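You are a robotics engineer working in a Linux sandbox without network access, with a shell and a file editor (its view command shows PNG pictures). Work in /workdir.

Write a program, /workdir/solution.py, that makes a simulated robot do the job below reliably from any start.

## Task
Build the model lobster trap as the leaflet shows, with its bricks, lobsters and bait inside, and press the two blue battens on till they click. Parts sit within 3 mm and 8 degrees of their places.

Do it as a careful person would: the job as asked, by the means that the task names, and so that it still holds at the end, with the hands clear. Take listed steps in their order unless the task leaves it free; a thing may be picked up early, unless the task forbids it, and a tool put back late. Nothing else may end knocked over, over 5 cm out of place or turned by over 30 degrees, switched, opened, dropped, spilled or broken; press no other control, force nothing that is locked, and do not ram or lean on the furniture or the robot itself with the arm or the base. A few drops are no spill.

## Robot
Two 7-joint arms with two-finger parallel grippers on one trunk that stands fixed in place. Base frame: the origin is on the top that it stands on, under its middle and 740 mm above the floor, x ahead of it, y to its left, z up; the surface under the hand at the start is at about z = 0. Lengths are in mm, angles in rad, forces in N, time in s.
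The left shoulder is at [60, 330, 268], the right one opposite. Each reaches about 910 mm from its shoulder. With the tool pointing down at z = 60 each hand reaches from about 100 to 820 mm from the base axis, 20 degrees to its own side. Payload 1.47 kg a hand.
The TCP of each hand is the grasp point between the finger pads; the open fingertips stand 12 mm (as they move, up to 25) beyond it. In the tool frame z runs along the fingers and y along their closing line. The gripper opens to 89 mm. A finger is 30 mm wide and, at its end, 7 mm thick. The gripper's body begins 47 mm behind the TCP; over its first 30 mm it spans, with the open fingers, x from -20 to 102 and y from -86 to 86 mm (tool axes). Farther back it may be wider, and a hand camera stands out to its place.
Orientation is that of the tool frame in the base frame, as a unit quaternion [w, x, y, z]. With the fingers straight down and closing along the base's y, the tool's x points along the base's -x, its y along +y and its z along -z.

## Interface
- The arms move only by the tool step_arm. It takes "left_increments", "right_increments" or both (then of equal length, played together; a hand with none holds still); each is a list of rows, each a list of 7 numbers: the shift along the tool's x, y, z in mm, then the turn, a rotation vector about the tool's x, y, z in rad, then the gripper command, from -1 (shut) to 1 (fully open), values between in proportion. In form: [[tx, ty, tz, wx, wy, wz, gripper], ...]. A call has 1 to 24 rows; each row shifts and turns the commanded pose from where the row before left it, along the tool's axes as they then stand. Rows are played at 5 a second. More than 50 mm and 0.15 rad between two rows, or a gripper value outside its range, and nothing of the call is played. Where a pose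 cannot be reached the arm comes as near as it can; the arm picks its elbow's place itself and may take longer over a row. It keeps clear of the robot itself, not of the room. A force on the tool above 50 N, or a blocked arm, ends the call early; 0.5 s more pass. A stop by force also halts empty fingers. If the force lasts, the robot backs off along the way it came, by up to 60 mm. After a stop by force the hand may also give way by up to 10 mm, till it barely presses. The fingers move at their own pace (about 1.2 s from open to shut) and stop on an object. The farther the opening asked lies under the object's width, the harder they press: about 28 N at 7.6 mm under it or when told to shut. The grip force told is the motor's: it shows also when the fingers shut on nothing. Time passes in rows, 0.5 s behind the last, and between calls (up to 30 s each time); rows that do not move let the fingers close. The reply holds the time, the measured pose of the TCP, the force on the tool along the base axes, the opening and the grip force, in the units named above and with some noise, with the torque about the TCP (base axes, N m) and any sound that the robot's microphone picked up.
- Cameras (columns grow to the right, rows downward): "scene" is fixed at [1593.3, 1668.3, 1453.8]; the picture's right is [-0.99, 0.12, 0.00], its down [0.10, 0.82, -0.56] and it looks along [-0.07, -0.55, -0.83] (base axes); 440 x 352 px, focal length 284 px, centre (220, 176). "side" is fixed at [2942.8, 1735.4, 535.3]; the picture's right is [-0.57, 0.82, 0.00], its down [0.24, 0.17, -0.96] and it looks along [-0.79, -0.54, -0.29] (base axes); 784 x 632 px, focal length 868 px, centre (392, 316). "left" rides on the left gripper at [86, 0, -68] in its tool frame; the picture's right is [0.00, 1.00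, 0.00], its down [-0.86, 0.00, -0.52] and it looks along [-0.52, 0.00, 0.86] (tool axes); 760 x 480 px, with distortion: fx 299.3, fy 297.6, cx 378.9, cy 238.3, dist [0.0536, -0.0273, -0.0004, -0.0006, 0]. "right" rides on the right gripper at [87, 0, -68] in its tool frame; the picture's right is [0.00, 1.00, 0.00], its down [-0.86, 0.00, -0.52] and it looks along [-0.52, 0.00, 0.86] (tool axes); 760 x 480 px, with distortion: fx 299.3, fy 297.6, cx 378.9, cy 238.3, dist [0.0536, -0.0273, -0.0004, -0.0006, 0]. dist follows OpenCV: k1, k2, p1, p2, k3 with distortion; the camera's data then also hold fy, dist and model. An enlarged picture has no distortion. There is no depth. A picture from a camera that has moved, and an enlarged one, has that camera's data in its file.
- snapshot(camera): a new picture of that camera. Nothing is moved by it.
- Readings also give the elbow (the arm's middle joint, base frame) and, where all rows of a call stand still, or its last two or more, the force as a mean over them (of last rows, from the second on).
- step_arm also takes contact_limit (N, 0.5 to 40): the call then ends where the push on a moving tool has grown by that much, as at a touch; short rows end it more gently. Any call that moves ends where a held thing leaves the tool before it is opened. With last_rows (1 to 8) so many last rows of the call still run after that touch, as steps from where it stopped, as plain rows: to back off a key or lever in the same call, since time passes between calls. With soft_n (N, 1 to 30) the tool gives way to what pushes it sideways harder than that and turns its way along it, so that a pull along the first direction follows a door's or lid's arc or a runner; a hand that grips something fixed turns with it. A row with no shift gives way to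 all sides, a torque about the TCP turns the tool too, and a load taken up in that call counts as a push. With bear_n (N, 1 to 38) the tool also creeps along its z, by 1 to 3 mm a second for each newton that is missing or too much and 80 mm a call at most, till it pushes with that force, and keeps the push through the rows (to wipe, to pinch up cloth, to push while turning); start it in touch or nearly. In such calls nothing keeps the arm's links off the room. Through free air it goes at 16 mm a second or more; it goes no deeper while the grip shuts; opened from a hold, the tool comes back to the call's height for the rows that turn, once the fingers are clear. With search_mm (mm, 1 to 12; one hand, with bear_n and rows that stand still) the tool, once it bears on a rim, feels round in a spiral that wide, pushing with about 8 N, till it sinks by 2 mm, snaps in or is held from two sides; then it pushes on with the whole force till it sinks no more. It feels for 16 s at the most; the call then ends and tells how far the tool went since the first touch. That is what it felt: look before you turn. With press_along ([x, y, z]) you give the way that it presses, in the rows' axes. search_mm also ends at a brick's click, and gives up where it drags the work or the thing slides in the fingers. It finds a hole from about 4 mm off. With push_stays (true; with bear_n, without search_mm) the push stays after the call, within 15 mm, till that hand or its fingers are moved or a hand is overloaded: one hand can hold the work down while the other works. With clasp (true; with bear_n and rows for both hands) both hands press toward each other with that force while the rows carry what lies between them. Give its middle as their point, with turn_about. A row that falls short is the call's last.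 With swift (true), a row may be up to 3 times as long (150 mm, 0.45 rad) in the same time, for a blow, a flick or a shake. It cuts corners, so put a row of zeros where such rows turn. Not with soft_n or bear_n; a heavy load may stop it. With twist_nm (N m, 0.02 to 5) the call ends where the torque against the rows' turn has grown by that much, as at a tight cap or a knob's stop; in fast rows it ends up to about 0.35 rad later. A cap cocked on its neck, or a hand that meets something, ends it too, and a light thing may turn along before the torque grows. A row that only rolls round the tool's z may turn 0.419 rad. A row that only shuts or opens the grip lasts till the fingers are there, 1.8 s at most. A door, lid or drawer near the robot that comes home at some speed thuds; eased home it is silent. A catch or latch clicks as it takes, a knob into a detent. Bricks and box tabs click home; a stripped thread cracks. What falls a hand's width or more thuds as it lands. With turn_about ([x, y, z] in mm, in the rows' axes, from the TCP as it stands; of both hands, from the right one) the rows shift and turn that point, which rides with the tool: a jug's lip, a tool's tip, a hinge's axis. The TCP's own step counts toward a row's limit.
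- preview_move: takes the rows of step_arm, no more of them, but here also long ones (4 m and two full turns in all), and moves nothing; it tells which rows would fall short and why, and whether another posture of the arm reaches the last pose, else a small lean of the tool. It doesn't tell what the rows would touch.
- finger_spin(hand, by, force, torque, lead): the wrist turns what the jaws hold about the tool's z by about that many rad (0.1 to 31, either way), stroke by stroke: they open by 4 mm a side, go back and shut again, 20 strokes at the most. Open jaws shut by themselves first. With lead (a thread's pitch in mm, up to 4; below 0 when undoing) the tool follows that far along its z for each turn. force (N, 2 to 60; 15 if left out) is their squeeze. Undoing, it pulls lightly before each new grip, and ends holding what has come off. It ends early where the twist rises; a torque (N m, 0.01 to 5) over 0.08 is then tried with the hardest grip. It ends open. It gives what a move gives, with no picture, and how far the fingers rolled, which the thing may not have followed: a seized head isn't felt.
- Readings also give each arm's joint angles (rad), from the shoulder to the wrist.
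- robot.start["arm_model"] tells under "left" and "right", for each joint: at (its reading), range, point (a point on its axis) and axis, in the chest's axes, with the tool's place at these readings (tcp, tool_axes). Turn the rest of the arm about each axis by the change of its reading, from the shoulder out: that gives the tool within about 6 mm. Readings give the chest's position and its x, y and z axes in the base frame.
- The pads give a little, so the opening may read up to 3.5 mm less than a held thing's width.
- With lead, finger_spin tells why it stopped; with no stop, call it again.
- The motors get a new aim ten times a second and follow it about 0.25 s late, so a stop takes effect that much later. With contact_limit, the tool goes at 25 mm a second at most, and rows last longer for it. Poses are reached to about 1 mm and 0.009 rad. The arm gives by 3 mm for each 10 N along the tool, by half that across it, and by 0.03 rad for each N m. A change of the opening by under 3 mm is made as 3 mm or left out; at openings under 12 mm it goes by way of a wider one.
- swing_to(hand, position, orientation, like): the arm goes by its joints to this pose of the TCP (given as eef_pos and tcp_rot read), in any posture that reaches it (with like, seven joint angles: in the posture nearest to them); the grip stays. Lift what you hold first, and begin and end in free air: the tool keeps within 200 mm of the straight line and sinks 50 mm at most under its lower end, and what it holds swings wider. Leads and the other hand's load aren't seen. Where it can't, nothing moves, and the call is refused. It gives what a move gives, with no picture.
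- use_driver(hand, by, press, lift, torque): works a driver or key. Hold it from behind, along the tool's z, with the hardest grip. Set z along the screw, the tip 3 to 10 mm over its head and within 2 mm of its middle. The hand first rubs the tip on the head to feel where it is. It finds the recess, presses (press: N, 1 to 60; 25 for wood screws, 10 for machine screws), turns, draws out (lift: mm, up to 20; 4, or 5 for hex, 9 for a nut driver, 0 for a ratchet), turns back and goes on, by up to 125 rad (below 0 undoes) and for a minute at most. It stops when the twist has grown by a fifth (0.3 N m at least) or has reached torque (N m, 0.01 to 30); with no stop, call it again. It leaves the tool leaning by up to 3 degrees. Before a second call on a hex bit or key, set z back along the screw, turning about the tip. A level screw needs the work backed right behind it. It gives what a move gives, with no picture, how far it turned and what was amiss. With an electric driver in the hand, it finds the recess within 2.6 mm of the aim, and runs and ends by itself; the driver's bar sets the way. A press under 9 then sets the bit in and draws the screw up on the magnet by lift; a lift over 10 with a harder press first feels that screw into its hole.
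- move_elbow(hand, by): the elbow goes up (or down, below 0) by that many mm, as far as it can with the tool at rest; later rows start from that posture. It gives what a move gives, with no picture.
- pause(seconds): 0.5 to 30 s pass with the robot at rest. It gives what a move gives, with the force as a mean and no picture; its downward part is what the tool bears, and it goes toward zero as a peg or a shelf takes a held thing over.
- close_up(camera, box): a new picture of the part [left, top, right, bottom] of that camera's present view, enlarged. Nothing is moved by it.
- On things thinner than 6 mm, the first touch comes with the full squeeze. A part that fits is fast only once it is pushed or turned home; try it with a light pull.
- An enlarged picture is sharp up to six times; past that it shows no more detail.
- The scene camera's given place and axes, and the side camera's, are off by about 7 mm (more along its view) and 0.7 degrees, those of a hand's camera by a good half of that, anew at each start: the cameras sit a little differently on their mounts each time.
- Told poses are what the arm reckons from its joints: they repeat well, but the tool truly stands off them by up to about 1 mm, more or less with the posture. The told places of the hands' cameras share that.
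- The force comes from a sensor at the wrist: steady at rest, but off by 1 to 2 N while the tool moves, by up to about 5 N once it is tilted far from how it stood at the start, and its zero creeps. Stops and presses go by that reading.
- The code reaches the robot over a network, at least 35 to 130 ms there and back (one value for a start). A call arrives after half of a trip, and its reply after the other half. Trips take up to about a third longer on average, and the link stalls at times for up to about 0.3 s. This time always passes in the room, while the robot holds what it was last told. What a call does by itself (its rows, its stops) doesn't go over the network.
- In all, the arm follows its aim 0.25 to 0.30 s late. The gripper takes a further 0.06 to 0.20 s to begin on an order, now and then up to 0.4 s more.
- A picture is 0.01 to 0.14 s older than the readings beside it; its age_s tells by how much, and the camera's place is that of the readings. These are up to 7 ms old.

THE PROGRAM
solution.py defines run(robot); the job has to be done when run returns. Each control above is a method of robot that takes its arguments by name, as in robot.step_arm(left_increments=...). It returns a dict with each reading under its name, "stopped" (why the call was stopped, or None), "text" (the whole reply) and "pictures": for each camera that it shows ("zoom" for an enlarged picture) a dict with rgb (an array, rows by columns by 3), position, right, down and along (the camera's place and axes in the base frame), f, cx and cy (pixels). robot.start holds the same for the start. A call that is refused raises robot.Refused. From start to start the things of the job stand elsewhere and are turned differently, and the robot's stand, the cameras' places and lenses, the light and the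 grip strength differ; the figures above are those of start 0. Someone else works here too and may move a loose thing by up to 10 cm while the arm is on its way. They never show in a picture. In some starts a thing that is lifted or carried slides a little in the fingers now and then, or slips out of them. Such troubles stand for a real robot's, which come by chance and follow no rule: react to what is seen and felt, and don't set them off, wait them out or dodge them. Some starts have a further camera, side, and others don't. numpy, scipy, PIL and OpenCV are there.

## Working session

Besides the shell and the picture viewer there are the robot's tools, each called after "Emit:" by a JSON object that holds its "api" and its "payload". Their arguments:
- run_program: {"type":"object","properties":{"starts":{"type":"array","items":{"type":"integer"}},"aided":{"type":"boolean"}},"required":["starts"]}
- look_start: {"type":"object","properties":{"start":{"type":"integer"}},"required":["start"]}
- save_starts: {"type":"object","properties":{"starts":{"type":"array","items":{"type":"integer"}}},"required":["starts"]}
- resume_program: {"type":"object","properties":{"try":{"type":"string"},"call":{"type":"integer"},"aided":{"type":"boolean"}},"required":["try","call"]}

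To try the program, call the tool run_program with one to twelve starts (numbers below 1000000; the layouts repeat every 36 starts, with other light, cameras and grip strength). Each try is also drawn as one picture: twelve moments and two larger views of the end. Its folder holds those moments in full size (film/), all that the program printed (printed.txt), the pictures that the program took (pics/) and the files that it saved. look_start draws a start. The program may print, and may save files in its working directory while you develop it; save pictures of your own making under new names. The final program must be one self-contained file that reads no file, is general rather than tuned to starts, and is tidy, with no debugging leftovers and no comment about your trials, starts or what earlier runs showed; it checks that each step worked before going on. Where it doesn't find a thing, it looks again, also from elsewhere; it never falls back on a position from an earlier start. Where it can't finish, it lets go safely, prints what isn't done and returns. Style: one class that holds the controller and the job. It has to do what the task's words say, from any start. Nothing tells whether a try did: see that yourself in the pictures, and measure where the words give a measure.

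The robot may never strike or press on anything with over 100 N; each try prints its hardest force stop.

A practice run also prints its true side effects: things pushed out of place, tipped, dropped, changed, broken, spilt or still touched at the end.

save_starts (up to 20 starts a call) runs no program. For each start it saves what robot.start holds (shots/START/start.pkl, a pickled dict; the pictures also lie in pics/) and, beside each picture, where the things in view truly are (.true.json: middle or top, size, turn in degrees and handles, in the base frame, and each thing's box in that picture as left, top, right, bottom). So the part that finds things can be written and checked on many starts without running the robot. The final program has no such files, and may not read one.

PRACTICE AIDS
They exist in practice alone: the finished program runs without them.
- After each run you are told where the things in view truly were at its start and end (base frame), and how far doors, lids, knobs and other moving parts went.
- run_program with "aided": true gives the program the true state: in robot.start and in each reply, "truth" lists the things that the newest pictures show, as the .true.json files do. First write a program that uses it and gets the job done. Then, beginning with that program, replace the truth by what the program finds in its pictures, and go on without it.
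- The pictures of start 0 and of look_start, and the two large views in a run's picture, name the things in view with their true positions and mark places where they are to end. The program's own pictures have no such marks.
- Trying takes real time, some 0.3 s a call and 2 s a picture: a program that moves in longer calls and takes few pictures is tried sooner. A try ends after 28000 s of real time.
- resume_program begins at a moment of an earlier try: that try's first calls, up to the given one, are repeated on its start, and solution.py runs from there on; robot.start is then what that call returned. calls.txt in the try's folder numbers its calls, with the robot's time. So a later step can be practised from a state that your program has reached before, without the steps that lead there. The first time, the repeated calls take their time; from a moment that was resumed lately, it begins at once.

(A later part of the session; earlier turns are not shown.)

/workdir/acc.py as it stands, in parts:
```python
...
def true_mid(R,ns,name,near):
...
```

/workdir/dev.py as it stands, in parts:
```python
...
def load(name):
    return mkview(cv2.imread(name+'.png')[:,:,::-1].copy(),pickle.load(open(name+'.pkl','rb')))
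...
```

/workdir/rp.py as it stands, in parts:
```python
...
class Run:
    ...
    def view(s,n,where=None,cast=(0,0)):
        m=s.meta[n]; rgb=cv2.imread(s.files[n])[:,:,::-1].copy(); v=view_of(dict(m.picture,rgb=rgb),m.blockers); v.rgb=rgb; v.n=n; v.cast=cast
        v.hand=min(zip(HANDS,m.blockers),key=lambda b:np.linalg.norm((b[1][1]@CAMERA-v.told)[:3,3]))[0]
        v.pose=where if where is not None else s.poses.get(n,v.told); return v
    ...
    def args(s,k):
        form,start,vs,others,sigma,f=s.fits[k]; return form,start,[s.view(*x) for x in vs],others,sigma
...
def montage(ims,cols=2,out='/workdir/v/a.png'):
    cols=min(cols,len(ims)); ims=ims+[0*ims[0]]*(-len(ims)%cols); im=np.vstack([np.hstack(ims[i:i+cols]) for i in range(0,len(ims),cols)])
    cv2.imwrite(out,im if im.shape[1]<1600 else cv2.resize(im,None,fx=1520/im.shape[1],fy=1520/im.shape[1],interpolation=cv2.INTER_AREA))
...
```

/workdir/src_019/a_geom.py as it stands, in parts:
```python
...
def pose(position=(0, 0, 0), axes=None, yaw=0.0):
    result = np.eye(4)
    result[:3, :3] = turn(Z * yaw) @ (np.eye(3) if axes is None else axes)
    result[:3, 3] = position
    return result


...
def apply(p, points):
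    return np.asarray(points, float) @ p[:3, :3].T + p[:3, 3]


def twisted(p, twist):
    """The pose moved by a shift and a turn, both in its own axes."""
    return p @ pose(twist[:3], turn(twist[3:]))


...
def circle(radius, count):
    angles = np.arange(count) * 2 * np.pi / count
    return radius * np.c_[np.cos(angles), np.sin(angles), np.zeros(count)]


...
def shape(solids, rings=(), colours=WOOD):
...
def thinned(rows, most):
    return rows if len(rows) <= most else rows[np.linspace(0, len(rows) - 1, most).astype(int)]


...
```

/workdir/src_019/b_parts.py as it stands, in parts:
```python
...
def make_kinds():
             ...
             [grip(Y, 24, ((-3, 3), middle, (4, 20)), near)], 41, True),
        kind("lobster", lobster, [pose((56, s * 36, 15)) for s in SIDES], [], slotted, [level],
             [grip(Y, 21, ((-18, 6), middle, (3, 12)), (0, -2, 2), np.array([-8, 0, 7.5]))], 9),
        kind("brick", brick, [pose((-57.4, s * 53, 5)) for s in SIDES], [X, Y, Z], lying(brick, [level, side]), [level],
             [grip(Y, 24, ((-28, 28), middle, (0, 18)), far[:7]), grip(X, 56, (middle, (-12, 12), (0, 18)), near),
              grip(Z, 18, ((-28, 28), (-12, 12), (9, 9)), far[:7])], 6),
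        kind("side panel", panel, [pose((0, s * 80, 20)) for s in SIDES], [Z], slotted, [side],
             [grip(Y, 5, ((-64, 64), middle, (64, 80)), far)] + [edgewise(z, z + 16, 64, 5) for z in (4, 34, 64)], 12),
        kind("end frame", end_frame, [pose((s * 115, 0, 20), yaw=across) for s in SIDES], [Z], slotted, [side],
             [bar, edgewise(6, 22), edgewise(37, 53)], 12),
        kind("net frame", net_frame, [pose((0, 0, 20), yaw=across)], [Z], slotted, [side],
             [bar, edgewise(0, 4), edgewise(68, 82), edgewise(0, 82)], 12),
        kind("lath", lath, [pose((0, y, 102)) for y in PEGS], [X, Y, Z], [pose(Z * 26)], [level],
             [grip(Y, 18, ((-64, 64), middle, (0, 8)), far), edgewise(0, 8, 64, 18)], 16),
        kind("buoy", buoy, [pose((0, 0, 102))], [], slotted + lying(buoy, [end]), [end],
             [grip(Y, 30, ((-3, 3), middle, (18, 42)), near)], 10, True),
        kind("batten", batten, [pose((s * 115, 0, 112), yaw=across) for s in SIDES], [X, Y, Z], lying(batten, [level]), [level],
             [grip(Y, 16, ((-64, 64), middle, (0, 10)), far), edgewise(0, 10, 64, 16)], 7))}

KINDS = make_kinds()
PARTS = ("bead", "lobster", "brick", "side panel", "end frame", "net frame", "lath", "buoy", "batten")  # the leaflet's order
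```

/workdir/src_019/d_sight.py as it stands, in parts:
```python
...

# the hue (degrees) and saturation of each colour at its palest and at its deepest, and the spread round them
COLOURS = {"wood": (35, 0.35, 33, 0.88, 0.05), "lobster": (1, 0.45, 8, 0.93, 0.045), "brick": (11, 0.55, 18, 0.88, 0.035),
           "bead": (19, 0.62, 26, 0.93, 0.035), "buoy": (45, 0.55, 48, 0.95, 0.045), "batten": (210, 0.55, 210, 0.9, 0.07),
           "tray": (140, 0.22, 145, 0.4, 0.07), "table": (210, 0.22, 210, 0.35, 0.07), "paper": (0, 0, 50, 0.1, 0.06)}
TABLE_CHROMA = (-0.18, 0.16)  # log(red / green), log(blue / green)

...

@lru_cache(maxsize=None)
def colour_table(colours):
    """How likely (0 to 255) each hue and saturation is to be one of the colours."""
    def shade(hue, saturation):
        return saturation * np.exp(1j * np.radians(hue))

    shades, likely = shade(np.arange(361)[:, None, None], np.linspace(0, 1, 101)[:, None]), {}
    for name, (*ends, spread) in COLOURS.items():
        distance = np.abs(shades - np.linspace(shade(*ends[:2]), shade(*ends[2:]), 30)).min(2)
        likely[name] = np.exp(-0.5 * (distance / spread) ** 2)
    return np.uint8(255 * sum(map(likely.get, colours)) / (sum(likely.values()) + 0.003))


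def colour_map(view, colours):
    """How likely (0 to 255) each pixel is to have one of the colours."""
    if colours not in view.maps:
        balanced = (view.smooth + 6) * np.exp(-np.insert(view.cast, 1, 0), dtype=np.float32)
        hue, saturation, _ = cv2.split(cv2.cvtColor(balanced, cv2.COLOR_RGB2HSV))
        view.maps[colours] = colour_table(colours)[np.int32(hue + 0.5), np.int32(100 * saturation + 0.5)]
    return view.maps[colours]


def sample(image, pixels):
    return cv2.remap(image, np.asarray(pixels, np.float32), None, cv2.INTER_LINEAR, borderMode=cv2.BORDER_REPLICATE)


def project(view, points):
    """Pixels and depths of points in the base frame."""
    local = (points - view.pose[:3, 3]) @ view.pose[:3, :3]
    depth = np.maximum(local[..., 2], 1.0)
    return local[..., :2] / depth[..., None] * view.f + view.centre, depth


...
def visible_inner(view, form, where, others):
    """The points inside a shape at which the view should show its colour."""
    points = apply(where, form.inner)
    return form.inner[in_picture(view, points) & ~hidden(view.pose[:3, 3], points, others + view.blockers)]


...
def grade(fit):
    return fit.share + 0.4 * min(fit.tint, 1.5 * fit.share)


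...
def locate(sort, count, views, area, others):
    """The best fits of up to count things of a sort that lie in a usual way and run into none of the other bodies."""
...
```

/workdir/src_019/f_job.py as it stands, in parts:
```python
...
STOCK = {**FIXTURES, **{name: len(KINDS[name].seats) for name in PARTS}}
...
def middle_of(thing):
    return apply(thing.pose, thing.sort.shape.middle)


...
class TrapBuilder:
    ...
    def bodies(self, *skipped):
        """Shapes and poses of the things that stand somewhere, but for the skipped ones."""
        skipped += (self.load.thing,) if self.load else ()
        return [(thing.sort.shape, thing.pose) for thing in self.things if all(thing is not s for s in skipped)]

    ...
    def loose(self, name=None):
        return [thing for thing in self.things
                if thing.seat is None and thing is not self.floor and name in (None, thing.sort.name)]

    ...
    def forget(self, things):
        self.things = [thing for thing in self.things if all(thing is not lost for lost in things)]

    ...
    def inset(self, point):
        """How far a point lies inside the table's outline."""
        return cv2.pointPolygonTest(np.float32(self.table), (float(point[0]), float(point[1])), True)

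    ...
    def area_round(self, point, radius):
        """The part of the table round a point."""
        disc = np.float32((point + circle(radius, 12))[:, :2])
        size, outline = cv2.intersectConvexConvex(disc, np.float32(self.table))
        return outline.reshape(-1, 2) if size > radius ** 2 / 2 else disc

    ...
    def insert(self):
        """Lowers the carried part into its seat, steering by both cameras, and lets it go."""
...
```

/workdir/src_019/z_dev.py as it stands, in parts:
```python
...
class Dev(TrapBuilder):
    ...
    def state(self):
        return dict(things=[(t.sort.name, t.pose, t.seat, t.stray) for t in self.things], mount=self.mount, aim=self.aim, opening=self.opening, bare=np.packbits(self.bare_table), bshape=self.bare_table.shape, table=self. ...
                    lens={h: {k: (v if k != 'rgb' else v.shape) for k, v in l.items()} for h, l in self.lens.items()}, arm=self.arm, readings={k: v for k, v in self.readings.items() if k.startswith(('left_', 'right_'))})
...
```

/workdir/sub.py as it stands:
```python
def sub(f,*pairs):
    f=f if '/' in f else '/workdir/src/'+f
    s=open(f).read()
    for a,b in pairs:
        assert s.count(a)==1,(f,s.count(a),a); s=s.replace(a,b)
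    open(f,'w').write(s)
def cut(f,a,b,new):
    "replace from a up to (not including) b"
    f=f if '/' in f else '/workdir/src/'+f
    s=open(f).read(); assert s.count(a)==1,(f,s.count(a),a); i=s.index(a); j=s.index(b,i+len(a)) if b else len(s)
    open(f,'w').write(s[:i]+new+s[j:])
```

View /workdir/v/a.png

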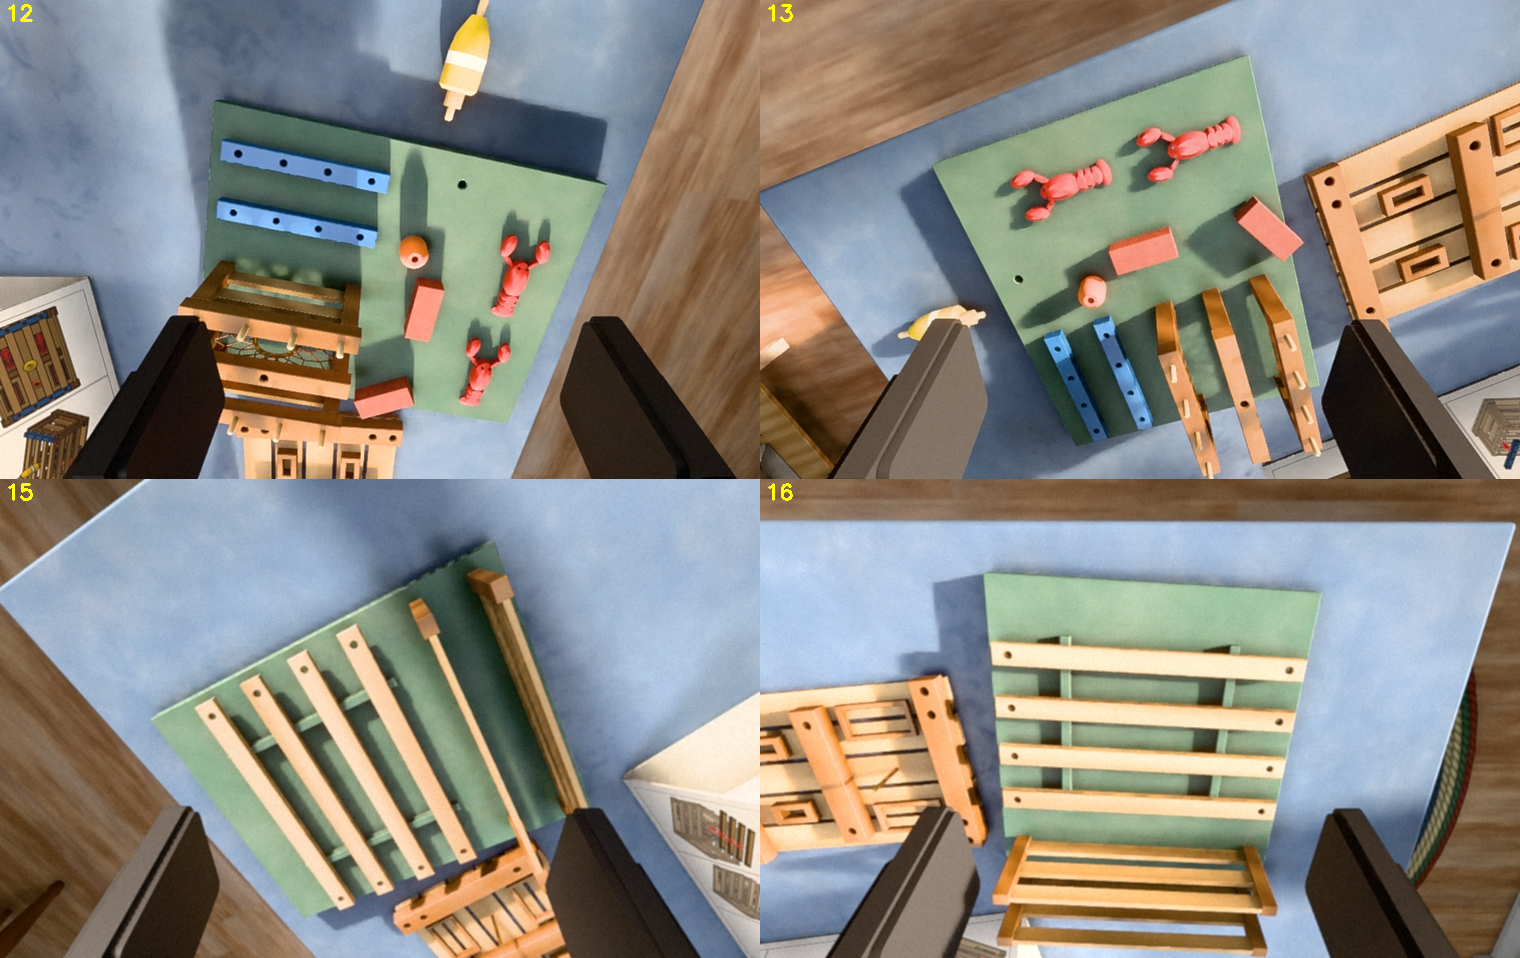

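```bash
cd /workdir && cat acc.py; cat > t_col.py <<'EOF'
from acc import *
R=Run('019_start19'); d=pickle.load(open(R.dir+'/state46.pkl','rb')); b=R.state()
def hsv(v):
    bal=(v.smooth+6)*np.exp(-np.insert(v.cast,1,0),dtype=np.float32); return cv2.cvtColor(bal,cv2.COLOR_RGB2HSV)
for k in (3,15,5,6,16):
    form,start,vs,others,sigma=R.args(k); f=R.fits[k][5]
    for v in vs:
        pts=apply(f.pose,visible_inner(v,form,f.pose,others)); 
        if not len(pts): continue
        px=project(v,pts)[0][None]; H=sample(hsv(v),px)[0]; c=sample(v.smooth,px)[0]
        print(k,v.n,v.cast,'rgb',np.median(c,0),'h',np.percentile(H[:,0],[10,50,90]),'s',np.percentile(H[:,1],[10,50,90]))
EOF
python t_col.py; ls runs | wc -l; ls shots 2>/dev/null | wc -l
```

```text
"acc.py RUNPREFIX : true slide of carried parts in the tool frame, and errors of the last in-hand fit relative to the trap"
from rp import *
import re,collections
NAMES={'bead':'bait bead','lobster':'toy lobster','brick':'ballast brick','lath':'top lath','buoy':'model buoy'}
def true_mid(R,ns,name,near):
    best=None
    for n in ns:
        try: tr=pickle.load(open(R.dir+'/truth%d.pkl'%n,'rb'))
        except FileNotFoundError: continue
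        for t in tr:
            if t['name']==NAMES.get(name,name) and 'centre' in t:
                m=np.array(t['centre'],float)
                if best is None or np.linalg.norm(m-near)<np.linalg.norm(best-near): best=m
    return best if best is not None and np.linalg.norm(best-near)<20 else None
if __name__=='__main__':
  out=collections.defaultdict(list)
  for d in sorted(glob.glob('runs/%s_start*'%sys.argv[1])):
    R=Run(d[5:]); L=open(d+'/log.txt').read().split('\n'); first=None
    for i,l in enumerate(L):
        m=re.search(r' plan (\w+) \S+ (\d+)',l)
        if m: hand,width=m[1],m[2]
        if l.endswith(' insert'): first=None; 
        m=re.search(r'#(\d+) ([a-z ]+) \[(\d+), (\d+)\] sh',l)
        if m and m[2] not in('floor','trap'):
            k=int(m[1]); form,start,vs,others,sigma,f=R.fits[k]; tool=R.meta[int(m[3])].blockers[list(HANDS).index(hand)][1]
            if first is None: first=invert(tool)@start
            last=(m[2],k,tool,(int(m[3]),int(m[4])),form)
        if re.search(r' lower .*False',l):
            name,k,tool,ns,form=last; goal=np.array(re.search(r'\[(.*)\]',l)[1].split(),float)
            cands=[R.fits[j][5] for j in (k-2,k-1,k) if R.fits[j][0] is form]; best=cands[0]
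            for c in cands[1:]:
                if grade(c)>grade(best)+0.04: best=c
            mid=apply(best.pose,form.middle); t=true_mid(R,ns,name,mid)
            if t is not None:
                out[name+width].append(np.r_[apply(invert(tool),t)-apply(first,form.middle),(mid-t)@tool[:3,:3],int(d.split('start')[1]),k])
  for n,v in out.items():
    v=np.array(v); med=np.median(v,0); print(n,len(v),'slide med',med[:3],'err med',med[3:6],'sd',v[:,3:6].std(0))
    for r in v:
        if np.abs(r[:6]-med[:6]).max()>1.8: print('    ',r[:3].round(1),r[3:6].round(1),r[6:])
3 12 [ 0.07 -0.03] rgb [245.33 135.71  76.93] h [16.22 22.55 28.08] s [0.28 0.6  0.81]
3 13 [ 0.07 -0.03] rgb [251.46 188.7  171.19] h [ 9.43 12.09 15.85] s [0.16 0.24 0.39]
3 14 [ 0.07 -0.03] rgb [254.67 202.1  187.24] h [ 9.8  11.72 15.22] s [0.14 0.18 0.31]
15 15 [ 0.06 -0.03] rgb [252.31 208.17 167.53] h [32.59 33.21 34.95] s [0.22 0.27 0.31]
15 16 [ 0.06 -0.03] rgb [254.16 225.19 182.95] h [39.24 43.78 49.8 ] s [0.17 0.21 0.3 ]
15 17 [ 0.06 -0.03] rgb [254.11 236.41 185.42] h [50.1  57.03 65.06] s [0.17 0.2  0.24]
5 12 [ 0.07 -0.03] rgb [249.76 128.47 118.61] h [0.92 3.04 6.59] s [0.37 0.45 0.67]
5 13 [ 0.07 -0.03] rgb [248.2  137.67 131.  ] h [  0.51   1.62 358.43] s [0.33 0.4  0.58]
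5 14 [ 0.07 -0.03] rgb [250.7  130.34 122.12] h [0.87 2.69 8.11] s [0.36 0.44 0.68]
6 12 [ 0.07 -0.03] rgb [254.01 157.18 135.08] h [10.52 11.04 16.35] s [0.38 0.4  0.75]
6 13 [ 0.07 -0.03] rgb [246.88 151.5  131.  ] h [ 9.87 10.11 10.45] s [0.39 0.4  0.41]
6 14 [ 0.07 -0.03] rgb [251.46 147.79 122.77] h [10.88 11.4  11.7 ] s [0.42 0.44 0.47]
16 12 [ 0.07 -0.03] rgb [254.07 226.18 182.32] h [41.33 49.7  75.67] s [0.09 0.2  0.56]
16 13 [ 0.07 -0.03] rgb [230.62 202.96 159.2 ] h [43.45 45.23 50.33] s [0.17 0.23 0.3 ]
16 14 [ 0.07 -0.03] rgb [253.15 223.71 188.55] h [39.71 48.56 69.46] s [0.08 0.16 0.34]
50
36
```

Emit:
{"api": "save_starts", "payload": {"starts": [100,101,102,103,104,105,106,107,108,109,110,111,112,113,114,115,116,117,118,119]}}

```text
shots/100: start.pkl, pics/000_scene.true.json, pics/000_right.true.json, pics/000_left.true.json, pics/000_side.true.json
shots/101: start.pkl, pics/000_scene.true.json, pics/000_right.true.json, pics/000_left.true.json, pics/000_side.true.json
shots/102: start.pkl, pics/000_scene.true.json, pics/000_right.true.json, pics/000_left.true.json, pics/000_side.true.json
shots/103: start.pkl, pics/000_scene.true.json, pics/000_right.true.json, pics/000_left.true.json, pics/000_side.true.json
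shots/104: start.pkl, pics/000_scene.true.json, pics/000_right.true.json, pics/000_left.true.json, pics/000_side.true.json
shots/105: start.pkl, pics/000_scene.true.json, pics/000_right.true.json, pics/000_left.true.json, pics/000_side.true.json
shots/106: start.pkl, pics/000_scene.true.json, pics/000_right.true.json, pics/000_left.true.json, pics/000_side.true.json
shots/107: start.pkl, pics/000_scene.true.json, pics/000_right.true.json, pics/000_left.true.json, pics/000_side.true.json
shots/108: start.pkl, pics/000_scene.true.json, pics/000_right.true.json, pics/000_left.true.json, pics/000_side.true.json
shots/109: start.pkl, pics/000_scene.true.json, pics/000_right.true.json, pics/000_left.true.json, pics/000_side.true.json
shots/110: start.pkl, pics/000_scene.true.json, pics/000_right.true.json, pics/000_left.true.json, pics/000_side.true.json
shots/111: start.pkl, pics/000_scene.true.json, pics/000_right.true.json, pics/000_left.true.json, pics/000_side.true.json
shots/112: start.pkl, pics/000_scene.true.json, pics/000_right.true.json, pics/000_left.true.json, pics/000_side.true.json
shots/113: start.pkl, pics/000_scene.true.json, pics/000_right.true.json, pics/000_left.true.json, pics/000_side.true.json
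shots/114: start.pkl, pics/000_scene.true.json, pics/000_right.true.json, pics/000_left.true.json, pics/000_side.true.json
shots/115: start.pkl, pics/000_scene.true.json, pics/000_right.true.json, pics/000_left.true.json, pics/000_side.true.json
shots/116: start.pkl, pics/000_scene.true.json, pics/000_right.true.json, pics/000_left.true.json, pics/000_side.true.json
shots/117: start.pkl, pics/000_scene.true.json, pics/000_right.true.json, pics/000_left.true.json, pics/000_side.true.json
shots/118: start.pkl, pics/000_scene.true.json, pics/000_right.true.json, pics/000_left.true.json, pics/000_side.true.json
shots/119: start.pkl, pics/000_scene.true.json, pics/000_right.true.json, pics/000_left.true.json, pics/000_side.true.json
```

Emit:
{"api": "save_starts", "payload": {"starts": [120,121,122,123,124,125,126,127,128,129,130,131,132,133,134,135,136,137,138,139]}}

```text
shots/120: start.pkl, pics/000_scene.true.json, pics/000_right.true.json, pics/000_left.true.json, pics/000_side.true.json
shots/121: start.pkl, pics/000_scene.true.json, pics/000_right.true.json, pics/000_left.true.json, pics/000_side.true.json
shots/122: start.pkl, pics/000_scene.true.json, pics/000_right.true.json, pics/000_left.true.json, pics/000_side.true.json
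shots/123: start.pkl, pics/000_scene.true.json, pics/000_right.true.json, pics/000_left.true.json, pics/000_side.true.json
shots/124: start.pkl, pics/000_scene.true.json, pics/000_right.true.json, pics/000_left.true.json, pics/000_side.true.json
shots/125: start.pkl, pics/000_scene.true.json, pics/000_right.true.json, pics/000_left.true.json, pics/000_side.true.json
shots/126: start.pkl, pics/000_scene.true.json, pics/000_right.true.json, pics/000_left.true.json, pics/000_side.true.json
shots/127: start.pkl, pics/000_scene.true.json, pics/000_right.true.json, pics/000_left.true.json, pics/000_side.true.json
shots/128: start.pkl, pics/000_scene.true.json, pics/000_right.true.json, pics/000_left.true.json, pics/000_side.true.json
shots/129: start.pkl, pics/000_scene.true.json, pics/000_right.true.json, pics/000_left.true.json, pics/000_side.true.json
shots/130: start.pkl, pics/000_scene.true.json, pics/000_right.true.json, pics/000_left.true.json, pics/000_side.true.json
shots/131: start.pkl, pics/000_scene.true.json, pics/000_right.true.json, pics/000_left.true.json, pics/000_side.true.json
shots/132: start.pkl, pics/000_scene.true.json, pics/000_right.true.json, pics/000_left.true.json, pics/000_side.true.json
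shots/133: start.pkl, pics/000_scene.true.json, pics/000_right.true.json, pics/000_left.true.json, pics/000_side.true.json
shots/134: start.pkl, pics/000_scene.true.json, pics/000_right.true.json, pics/000_left.true.json, pics/000_side.true.json
shots/135: start.pkl, pics/000_scene.true.json, pics/000_right.true.json, pics/000_left.true.json, pics/000_side.true.json
shots/136: start.pkl, pics/000_scene.true.json, pics/000_right.true.json, pics/000_left.true.json, pics/000_side.true.json
shots/137: start.pkl, pics/000_scene.true.json, pics/000_right.true.json, pics/000_left.true.json, pics/000_side.true.json
shots/138: start.pkl, pics/000_scene.true.json, pics/000_right.true.json, pics/000_left.true.json, pics/000_side.true.json
shots/139: start.pkl, pics/000_scene.true.json, pics/000_right.true.json, pics/000_left.true.json, pics/000_side.true.json
```

Emit:
{"api": "save_starts", "payload": {"starts": [140,141,142,143,144,145,146,147,148,149,150,151,152,153,154,155,156,157,158,159]}}

```text
shots/140: start.pkl, pics/000_scene.true.json, pics/000_right.true.json, pics/000_left.true.json, pics/000_side.true.json
shots/141: start.pkl, pics/000_scene.true.json, pics/000_right.true.json, pics/000_left.true.json, pics/000_side.true.json
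shots/142: start.pkl, pics/000_scene.true.json, pics/000_right.true.json, pics/000_left.true.json, pics/000_side.true.json
shots/143: start.pkl, pics/000_scene.true.json, pics/000_right.true.json, pics/000_left.true.json, pics/000_side.true.json
shots/144: start.pkl, pics/000_scene.true.json, pics/000_right.true.json, pics/000_left.true.json, pics/000_side.true.json
shots/145: start.pkl, pics/000_scene.true.json, pics/000_right.true.json, pics/000_left.true.json, pics/000_side.true.json
shots/146: start.pkl, pics/000_scene.true.json, pics/000_right.true.json, pics/000_left.true.json, pics/000_side.true.json
shots/147: start.pkl, pics/000_scene.true.json, pics/000_right.true.json, pics/000_left.true.json, pics/000_side.true.json
shots/148: start.pkl, pics/000_scene.true.json, pics/000_right.true.json, pics/000_left.true.json, pics/000_side.true.json
shots/149: start.pkl, pics/000_scene.true.json, pics/000_right.true.json, pics/000_left.true.json, pics/000_side.true.json
shots/150: start.pkl, pics/000_scene.true.json, pics/000_right.true.json, pics/000_left.true.json, pics/000_side.true.json
shots/151: start.pkl, pics/000_scene.true.json, pics/000_right.true.json, pics/000_left.true.json, pics/000_side.true.json
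shots/152: start.pkl, pics/000_scene.true.json, pics/000_right.true.json, pics/000_left.true.json, pics/000_side.true.json
shots/153: start.pkl, pics/000_scene.true.json, pics/000_right.true.json, pics/000_left.true.json, pics/000_side.true.json
shots/154: start.pkl, pics/000_scene.true.json, pics/000_right.true.json, pics/000_left.true.json, pics/000_side.true.json
shots/155: start.pkl, pics/000_scene.true.json, pics/000_right.true.json, pics/000_left.true.json, pics/000_side.true.json
shots/156: start.pkl, pics/000_scene.true.json, pics/000_right.true.json, pics/000_left.true.json, pics/000_side.true.json
shots/157: start.pkl, pics/000_scene.true.json, pics/000_right.true.json, pics/000_left.true.json, pics/000_side.true.json
shots/158: start.pkl, pics/000_scene.true.json, pics/000_right.true.json, pics/000_left.true.json, pics/000_side.true.json
shots/159: start.pkl, pics/000_scene.true.json, pics/000_right.true.json, pics/000_left.true.json, pics/000_side.true.json
```

```bash
cd /workdir && python - <<'EOF'
import json,cv2,glob,numpy as np
t=json.load(open('shots/100/pics/000_left.true.json')); print(json.dumps(t)[:900])
# rank by how bright/dark the left picture is
rows=[]
for d in glob.glob('shots/*'):
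    for h in ('left','right'):
        im=cv2.imread(d+'/pics/000_%s.png'%h); rows.append(((im[:300,:,2]>245).mean(),im[:300].mean(),d,h))
rows.sort()
print([(r[2][6:],r[3][0],round(r[0],2),int(r[1])) for r in rows[-14:]])
byb=sorted(rows,key=lambda r:r[1]); print([(r[2][6:],r[3][0],int(r[1])) for r in byb[:10]])
pick=rows[-8:]+byb[:4]
ims=[cv2.putText(cv2.resize(cv2.imread(r[2]+'/pics/000_%s.png'%r[3]),(507,320)),r[2][6:],(5,20),0,.7,(0,255,255),2) for r in pick]
cv2.imwrite('v/a.png',np.vstack([np.hstack(ims[i:i+3]) for i in range(0,12,3)]))
EOF
```

```text
{"time_s": 0.0, "things": [{"name": "trap floor", "centre": [485.0, -28.0, 23.0], "size": [258.0, 180.0, 46.0], "yaw": 93.0, "tilt": 0, "foot_top_z": [0.0, 46.0], "box": [4, 133, 297, 288]}, {"name": "side panel", "centre": [435.0, -354.0, 52.0], "size": [244.0, 11.0, 92.0], "yaw": 98.0, "tilt": 0, "foot_top_z": [6.0, 98.0]}, {"name": "side panel", "centre": [386.0, -360.0, 52.0], "size": [244.0, 11.0, 92.0], "yaw": 98.0, "tilt": 0, "foot_top_z": [6.0, 98.0]}, {"name": "top lath", "centre": [630.0, -328.0, 30.0], "size": [256.0, 18.0, 8.0], "yaw": 98.0, "tilt": 0, "foot_top_z": [26.0, 34.0], "box": [-28, 303, 70, 329]}, {"name": "top lath", "centre": [584.0, -334.0, 30.0], "size": [256.0, 18.0, 8.0], "yaw": 98.0, "tilt": 0, "foot_top_z": [26.0, 34.0], "box": [-29, 277, 47, 301]}, {"name": "top lath", "centre": [539.0, -340.0, 30.0], "size": [256.0, 18.0, 8.0], "yaw": 98.0, "tilt": 0, "fo
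[('102', 'l', np.float64(0.1), 132), ('28', 'l', np.float64(0.11), 144), ('34', 'r', np.float64(0.11), 146), ('146', 'l', np.float64(0.12), 149), ('109', 'r', np.float64(0.13), 143), ('107', 'r', np.float64(0.14), 149), ('132', 'r', np.float64(0.15), 152), ('149', 'l', np.float64(0.15), 148), ('133', 'l', np.float64(0.16), 162), ('128', 'l', np.float64(0.17), 139), ('100', 'l', np.float64(0.17), 156), ('22', 'r', np.float64(0.17), 144), ('19', 'r', np.float64(0.18), 153), ('113', 'l', np.float64(0.24), 154)]
[('116', 'r', 87), ('137', 'l', 90), ('13', 'r', 94), ('116', 'l', 94), ('137', 'r', 96), ('11', 'r', 100), ('12', 'l', 101), ('129', 'r', 102), ('138', 'r', 102), ('12', 'r', 103)]
```

View /workdir/v/a.png

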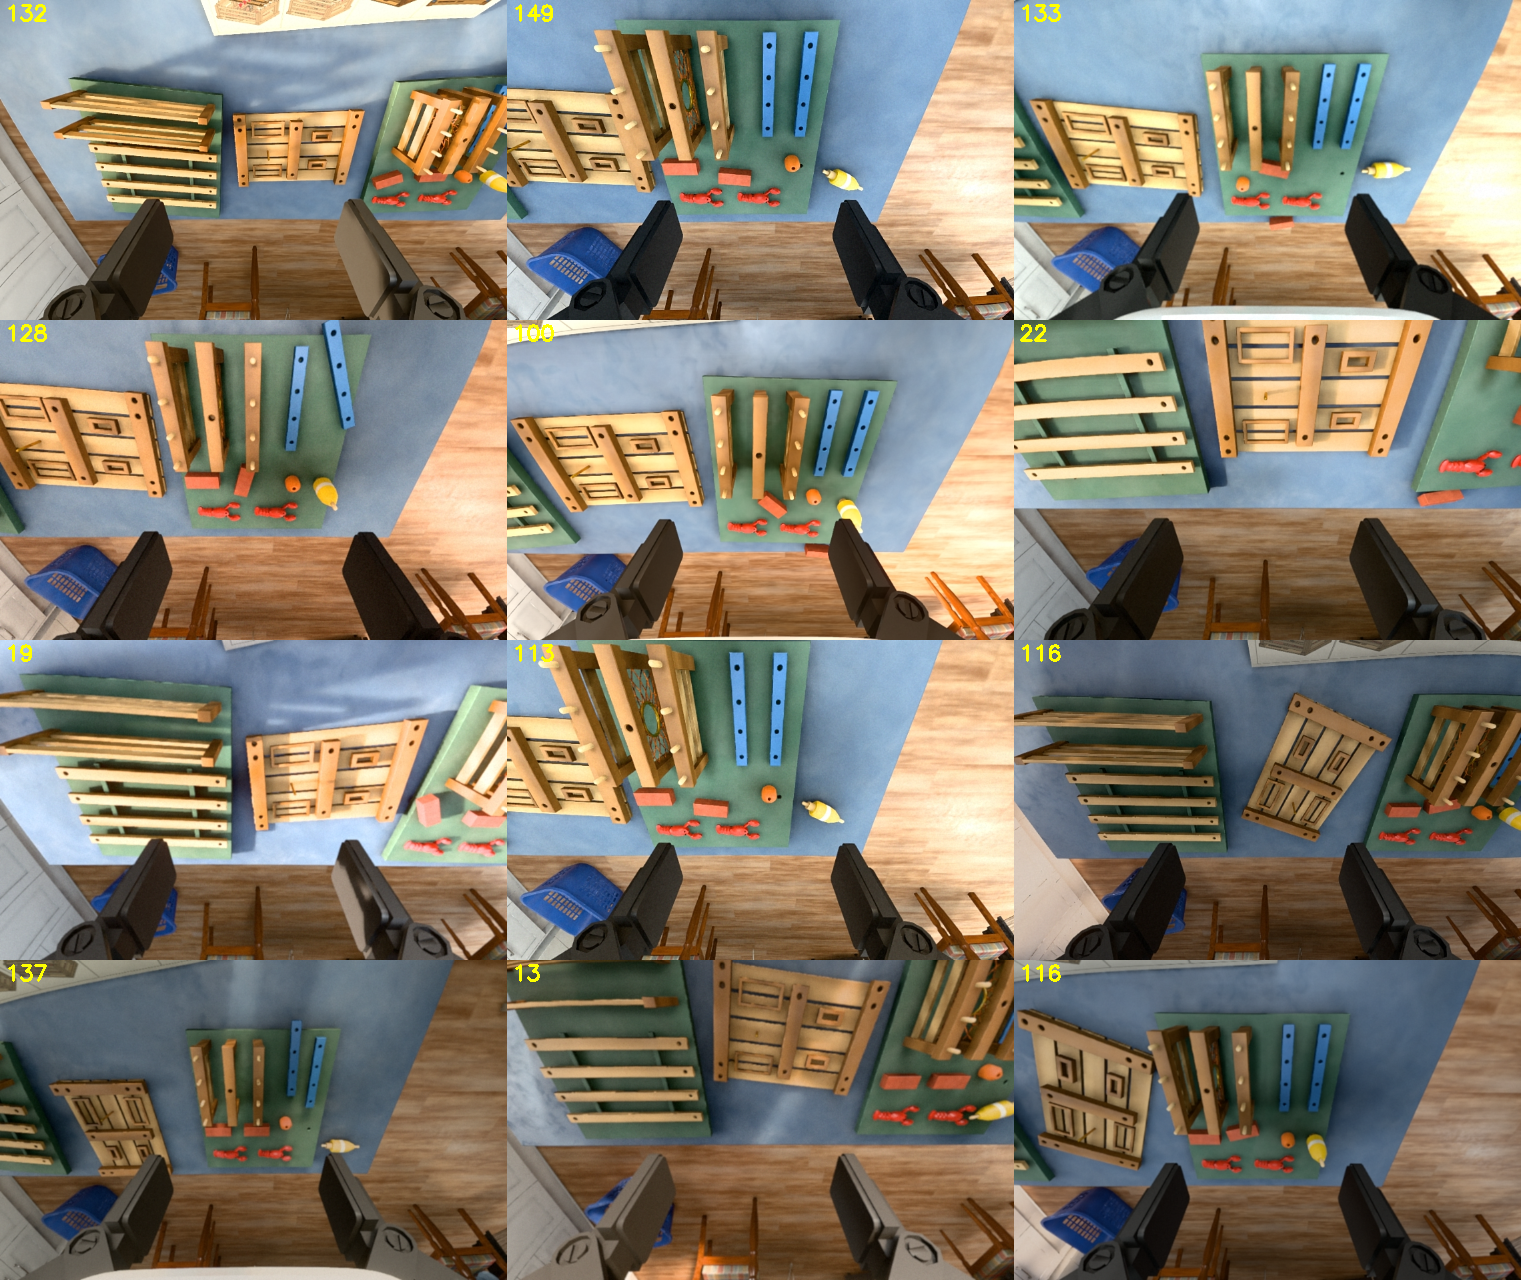

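```bash
cd /workdir && cat > t_col2.py <<'EOF'
from acc import *
import matplotlib; matplotlib.use('Agg'); import matplotlib.pyplot as plt
D=collections.defaultdict(list)
def hsv(v):
    bal=(v.smooth+6)*np.exp(-np.insert(v.cast,1,0),dtype=np.float32); return cv2.cvtColor(bal,cv2.COLOR_RGB2HSV)
for d in sorted(glob.glob('runs/01[459]_start*')):
    R=Run(d[5:]); cache={}; seen=collections.Counter()
    for k,(form,start,vs,others,sigma,f) in enumerate(R.fits):
        name=next((n for n,s in KINDS.items() if s.shape.corners.shape==form.corners.shape and np.allclose(s.shape.corners,form.corners)),None)
        if name is None or name=='leaflet' or f.share<0.55 or seen[name]>(14 if d.endswith('19') else 5): continue
        seen[name]+=1
        for x in vs[:3]:
            v=R.view(*x); pts=apply(f.pose,thinned(visible_inner(v,form,f.pose,others),30))
            if len(pts):
                px=project(v,pts)[0][None]; D[name].append(np.c_[sample(hsv(v),px)[0],sample(v.smooth,px)[0].max(1)])
pickle.dump(dict(D),open('cols.pkl','wb'))
EOF
python -c "import matplotlib" 2>&1; sed -i '/matplotlib/d' t_col2.py; time python t_col2.py
```

```text
Traceback (most recent call last):
  File "<string>", line 1, in <module>
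    import matplotlib
ModuleNotFoundError: No module named 'matplotlib'
real	1m9.910s
user	1m3.558s
sys	0m4.299s
```

```bash
cd /workdir && cat > t_col3.py <<'EOF'
from rp import *
D=pickle.load(open('cols.pkl','rb')); ims=[]
W,H=380,300
def xy(h,s): 
    return np.c_[40+330*s*np.cos(np.radians(h)),H-30-330*s*np.sin(np.radians(h))]
for name,keys in (('wood',['lath','floor','side panel','end frame','net frame']),('lath',['lath']),('bead',['bead']),('brick',['brick']),('lobster',['lobster']),('buoy',['buoy'])):
    A=np.vstack([a for k in keys for a in D.get(k,[])])
    for lo,hi in ((0,235),(235,256)):
        B=A[(A[:,3]>=lo)&(A[:,3]<hi)]; im=np.full((H,W,3),255,np.uint8)
        for h in range(0,91,10): cv2.line(im,(40,H-30),tuple(xy(h,1.0)[0].astype(int).tolist()),(220,220,220))
        for s in np.arange(1,11)/10: cv2.circle(im,(40,H-30),int(330*s),(220,220,220))
        for p in xy(B[:,0],B[:,1]).astype(int).tolist(): cv2.circle(im,p,0,(0,0,0),-1)
        for n,(a,b,c,d,_) in COLOURS.items(): cv2.line(im,tuple(xy(a,b)[0].astype(int).tolist()),tuple(xy(c,d)[0].astype(int).tolist()),(0,0,255),1)
        cv2.putText(im,'%s %d n=%d'%(name,lo,len(B)),(5,15),0,.5,(255,0,0)); ims.append(im)
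montage(ims,4)
A=np.vstack(D['batten']); 
for lo,hi in ((0,235),(235,256)):
    B=A[(A[:,3]>=lo)&(A[:,3]<hi)]; print(len(B),np.percentile(B[:,0],[2,10,50,90,98]),np.percentile(B[:,1],[2,10,50,90,98]))
A=np.vstack(D['tray']); print(len(A),np.percentile(A[:,0],[2,10,50,90,98]),np.percentile(A[:,1],[2,10,50,90,98]))
EOF
python t_col3.py
```

```text
3926 [205.66 207.76 210.8  213.81 216.98] [0.31 0.46 0.61 0.77 0.86]
232 [209.5  210.28 211.64 213.61 213.91] [0.33 0.44 0.48 0.57 0.6 ]
10830 [ 30.68 109.06 145.37 152.14 163.56] [0.17 0.2  0.24 0.34 0.56]
```

View /workdir/v/a.png

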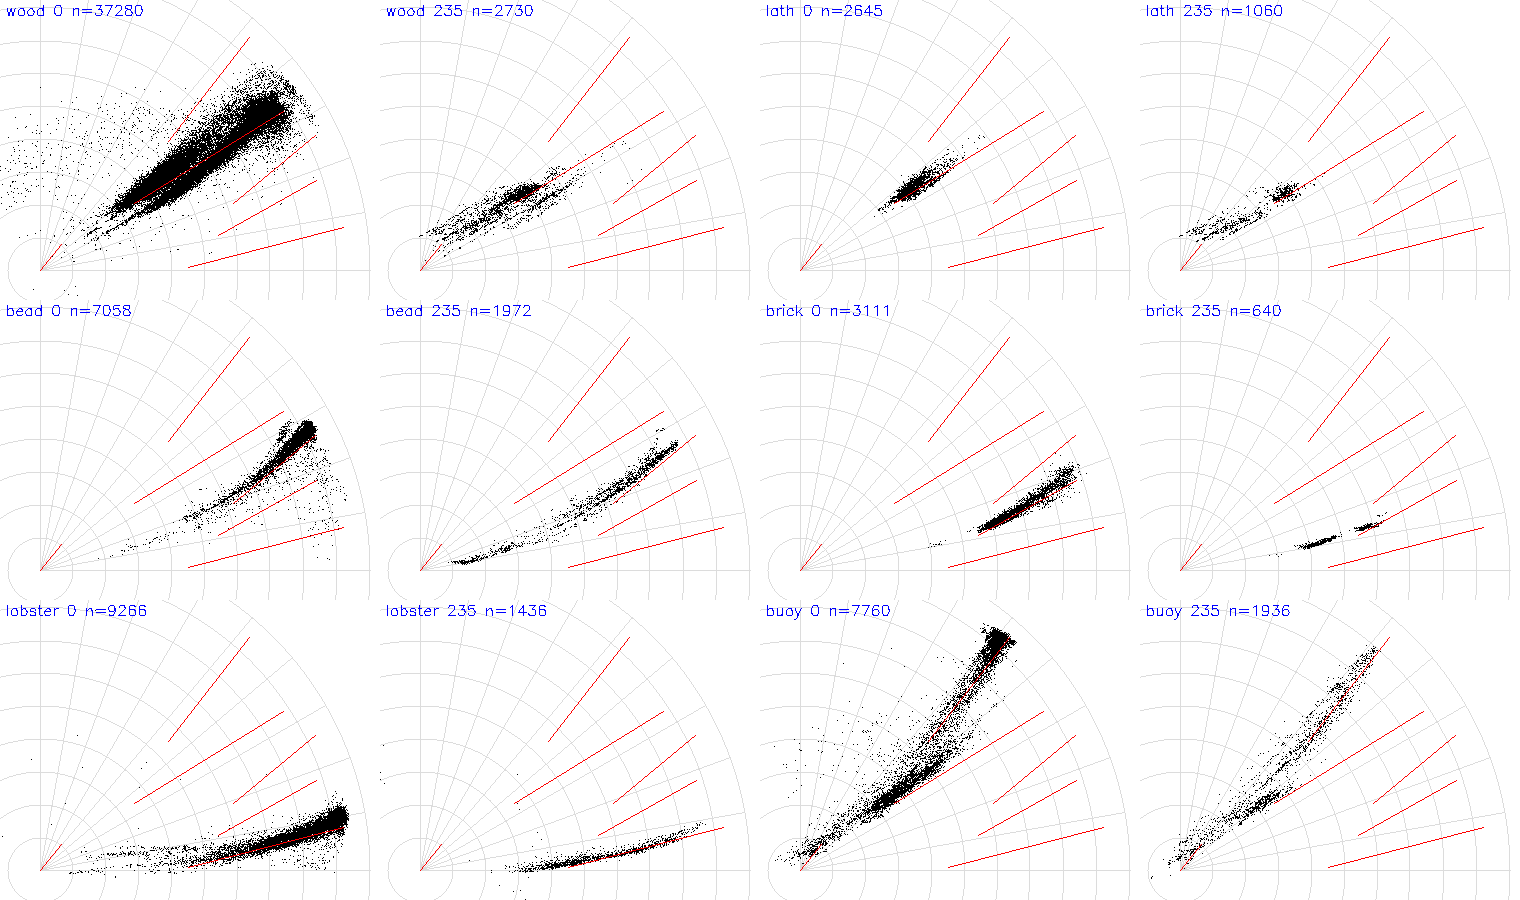

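```bash
cd /workdir && python - <<'EOF'
from sub import *
cut('src/d_sight.py','# the hue (degrees) and saturation','TABLE_CHROMA','''# the hue (degrees) and saturation of each colour in glaring light, at its palest and at its deepest; then their spread
COLOURS = {"wood": ((50, 0.15), (35, 0.35), (33, 0.88), 0.05), "buoy": ((50, 0.3), (45, 0.55), (48, 0.95), 0.045),
           "bead": ((11, 0.16), (20, 0.62), (27, 0.93), 0.035), "brick": ((10, 0.32), (11, 0.55), (18, 0.88), 0.035),
           "lobster": ((0, 0.3), (1, 0.45), (8, 0.93), 0.045), "batten": ((210, 0.45), (210, 0.55), (210, 0.9), 0.07),
           "tray": ((140, 0.15), (140, 0.22), (145, 0.4), 0.07), "table": ((210, 0.15), (210, 0.22), (210, 0.35), 0.07),
           "paper": ((0, 0), (0, 0), (50, 0.1), 0.06)}
GLARE = 225
''')
cut('src/d_sight.py','@lru_cache(maxsize=None)\ndef colour_table','def sample(','''@lru_cache(maxsize=None)
def colour_table(colours):
    """How likely (0 to 255) each hue and saturation is to be one of the colours, without glare and with it."""
    def shade(hue, saturation):
        return saturation * np.exp(1j * np.radians(hue))

    shades, likely = shade(np.arange(361)[:, None, None], np.linspace(0, 1, 101)[:, None]), {}
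    for name, (glaring, pale, deep, spread) in COLOURS.items():
        distances = [np.abs(shades - np.linspace(shade(*pale), shade(*end), 30)).min(2) for end in (deep, glaring)]
        likely[name] = np.exp(-0.5 * (np.minimum.accumulate(distances) / spread) ** 2)
    return np.uint8(255 * np.minimum(sum(map(likely.get, colours)) / (np.max(list(likely.values()), 0) + 0.003), 1))


def colour_map(view, colours):
    """How likely (0 to 255) each pixel is to have one of the colours."""
    if colours not in view.maps:
        balanced = (view.smooth + 6) * np.exp(-np.insert(view.cast, 1, 0), dtype=np.float32)
        hue, saturation, value = cv2.split(cv2.cvtColor(balanced, cv2.COLOR_RGB2HSV))
        view.maps[colours] = colour_table(colours)[np.int32(value > GLARE), np.int32(hue + 0.5), np.int32(100 * saturation + 0.5)]
    return view.maps[colours]


''')
EOF
grep -n "def cut" -A8 sub.py | head -20
cat > t21.py <<'EOF'
"replay the survey's first locate of each kind offline, print grades"
from acc import *
for run in sys.argv[1:]:
    R=Run(run); f=sorted(glob.glob(R.dir+'/state*.pkl'),key=lambda f:int(f.split('state')[-1][:-4]))[0]; d=pickle.load(open(f,'rb')); b=R.state(); t0=time.process_time()
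    L=open(R.dir+'/log.txt').read().split('STATE')[0]; sets=sorted(set(re.findall(r'locate .*lath \[([\d, ]+)\]',L))); scenes=[]
    trays=b.loose('tray'); b.forget([t for t in b.loose() if t.sort.name!='leaflet'])
    for s in sets:
        vs=[R.view(int(n)) for n in s.split(',')]
        for v in vs: v.pose=twisted(v.told,b.mount[v.hand]); v.cast=d['cast'][v.hand]
        mid=np.mean([v.pose[:3,3] for v in vs],0); tray=min(trays,key=lambda t:np.linalg.norm(middle_of(t)-mid)); scenes.append((vs,b.area_round(middle_of(tray),340)))
    others=[(f,w,0) for f,w in b.bodies()]; out=[]
    for name in PARTS:
        sort=KINDS[name]; fits=sorted([f for vs,a in scenes for f in locate(sort,STOCK[name],vs,a,others) if b.inset(apply(f.pose,sort.shape.middle))>10],key=grade,reverse=True)
        def ok(f):
            m=true_mid(R,[v.n for s in scenes for v in s[0]],name,apply(f.pose,sort.shape.middle)); return '' if name=='batten' or m is not None and np.linalg.norm((m-apply(f.pose,sort.shape.middle))[:2])<4 else 'x'
        out.append(name[:3]+' '+' '.join('%d%s'%(100*grade(f),ok(f)) for f in fits[:STOCK[name]+1+('frame' in name)]))
    print(run[4:].ljust(8),' | '.join(out),flush=True)
EOF
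nproc; ls runs | grep "^01[459]" | awk -F_ '{a[$2]=$0} END{for(k in a)print a[k]}' > runlist.txt; time (cat runlist.txt | xargs -P 4 -n 2 python t21.py | sort)
```

```text
7:def cut(f,a,b,new):
8-    "replace from a up to (not including) b"
9-    f=f if '/' in f else '/workdir/src/'+f
10-    s=open(f).read(); assert s.count(a)==1,(f,s.count(a),a); i=s.index(a); j=s.index(b,i+len(a)) if b else len(s)
11-    open(f,'w').write(s[:i]+new+s[j:])
2
start0   bea 125 30x | lob 116 115 | bri 132 127 14x | sid 112 105 44x | end 111 104 73x 48x | net 106 99x 94x | lat 133 126 119 110 75x | buo 120 64x | bat 116 112 13
start1   bea 120 7x | lob 116 114 | bri 133 123 15x | sid 108 107 34x | end 111 106 78x 56x | net 107 106x 99x | lat 128 121 121 118 84x | buo 111 55x | bat 118 92 13
start10  bea 116 7x | lob 116 113 | bri 124 117 35x | sid 112 108 58x | end 108 108 78x 51x | net 108 101x 98x | lat 130 127 120 119 75x | buo 107 58x | bat 125 117 17
start11  bea 121 5x | lob 117 115 | bri 127 126 12x | sid 103 92 41x | end 115 107 72x 50x | net 104 100x 99x | lat 127 124 120 118 79x | buo 113 52x | bat 120 98 62
start12  bea 116 38x | lob 114 114 | bri 127 119 38x | sid 112 103 36x | end 117 111 91x 46x | net 117 105x 101x | lat 134 128 120 119 87x | buo 118 62x | bat 126 125 28
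start13  bea 117 38x | lob 114 114 | bri 124 120 12x | sid 106 102 36x | end 112 107 76x 46x | net 103 99x 98x | lat 124 119 115 112 87x | buo 118 60x | bat 119 92 12
start14  bea 122 7x | lob 117 116 | bri 124 121 16x | sid 111 110 39x | end 113 107 81x 42x | net 107x 104 97x | lat 135 127 125 114 76x | buo 113 65x | bat 121 108 16
start15  bea 127 19x | lob 119 119 | bri 132 118 17x | sid 113 109 35x | end 119 109 85x 55x | net 110 107x 99x | lat 131 130 129 116 90x | buo 118 60x | bat 114 107 13
start16  bea 130 7x | lob 118 115 | bri 127 126 39x | sid 111 105 68x | end 111 109 87x 53x | net 115 98x 97x | lat 132 127 117 115 68x | buo 109 74x | bat 123 118 14
start17  bea 129 40x | lob 116 111 | bri 132 125 16x | sid 118 104 38x | end 114 98 80x 53x | net 102 101x 90x | lat 136 125 121 114 86x | buo 110 66x | bat 135 115 61
start18  bea 120 6x | lob 117 112 | bri 133 123 37x | sid 107 102 39x | end 115 112 84x 51x | net 111 107x 99x | lat 128 123 118 117 80x | buo 107 43x | bat 127 126 14
start19  bea 118 22x | lob 117 114 | bri 130 127 13x | sid 117 86 34x | end 111 109 78x 39x | net 105x 101 99x | lat 126 110 107 106 75x | buo 121 93x | bat 121 110 14
start2   bea 123 7x | lob 122 116 | bri 119 116 25x | sid 106 101 36x | end 111 110 82x 56x | net 109 103x 101x | lat 138 129 117 115 85x | buo 114 61x | bat 126 114 17
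start20  bea 126 10x | lob 117 117 | bri 126 120 17x | sid 113 108 38x | end 114 104 79x 43x | net 108x 108 99x | lat 126 116 116 115 70x | buo 114 48x | bat 130 119 66
start22  bea 123 16x | lob 113 113 | bri 126 112 13x | sid 109 102 41x | end 110 107 74x 43x | net 105 101x 99x | lat 137 135 121 113 62x | buo 111 60x | bat 119 109 14
start23  bea 128 6x | lob 119 117 | bri 130 118 14x | sid 114 112 31x | end 116 110 90x 43x | net 114 105x 97x | lat 127 123 122 119 58x | buo 111 80x | bat 136 110 12
start3   bea 118 7x | lob 117 106 | bri 131 130 15x | sid 122 115 33x | end 111 109 94x 30x | net 112 99x 93x | lat 131 127 124 121 64x | buo 106 52x | bat 123 98 65
start4   bea 122 6x | lob 118 117 | bri 129 128 19x | sid 112 102 38x | end 115 111 89x 52x | net 108x 107 102x | lat 132 120 120 115 67x | buo 124 64x | bat 133 101 13
start5   bea 124 34x | lob 118 117 | bri 134 127 14x | sid 114 109 43x | end 118 105 83x 44x | net 112x 107 100x | lat 136 134 123 116 74x | buo 118 46x | bat 119 117 12
start6   bea 126 8x | lob 119 118 | bri 130 126 22x | sid 108 107 43x | end 116 111 82x 48x | net 109 106x 99x | lat 134 126 122 118 88x | buo 123 61x | bat 125 103 14
start7   bea 125 7x | lob 119 118 | bri 133 132 16x | sid 107 105 40x | end 113 109 89x 45x | net 109 104x 96x | lat 133 127 119 104 65x | buo 109 57x | bat 122 110 13
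start8   bea 128 12x | lob 121 118 | bri 133 129 42x | sid 106 103 46x | end 119 108 83x 44x | net 112 101x 101x | lat 136 135 121 115 64x | buo 110 54x | bat 126 123 38
start9   bea 122 6x | lob 120 120 | bri 134 105 15x | sid 118 98 30x | end 119 111 79x 58x | net 111x 108 103x | lat 133 121 120 115 51x | buo 117 57x | bat 116 99 13
real	9m17.678s
user	18m15.995s
sys	0m2.669s
```

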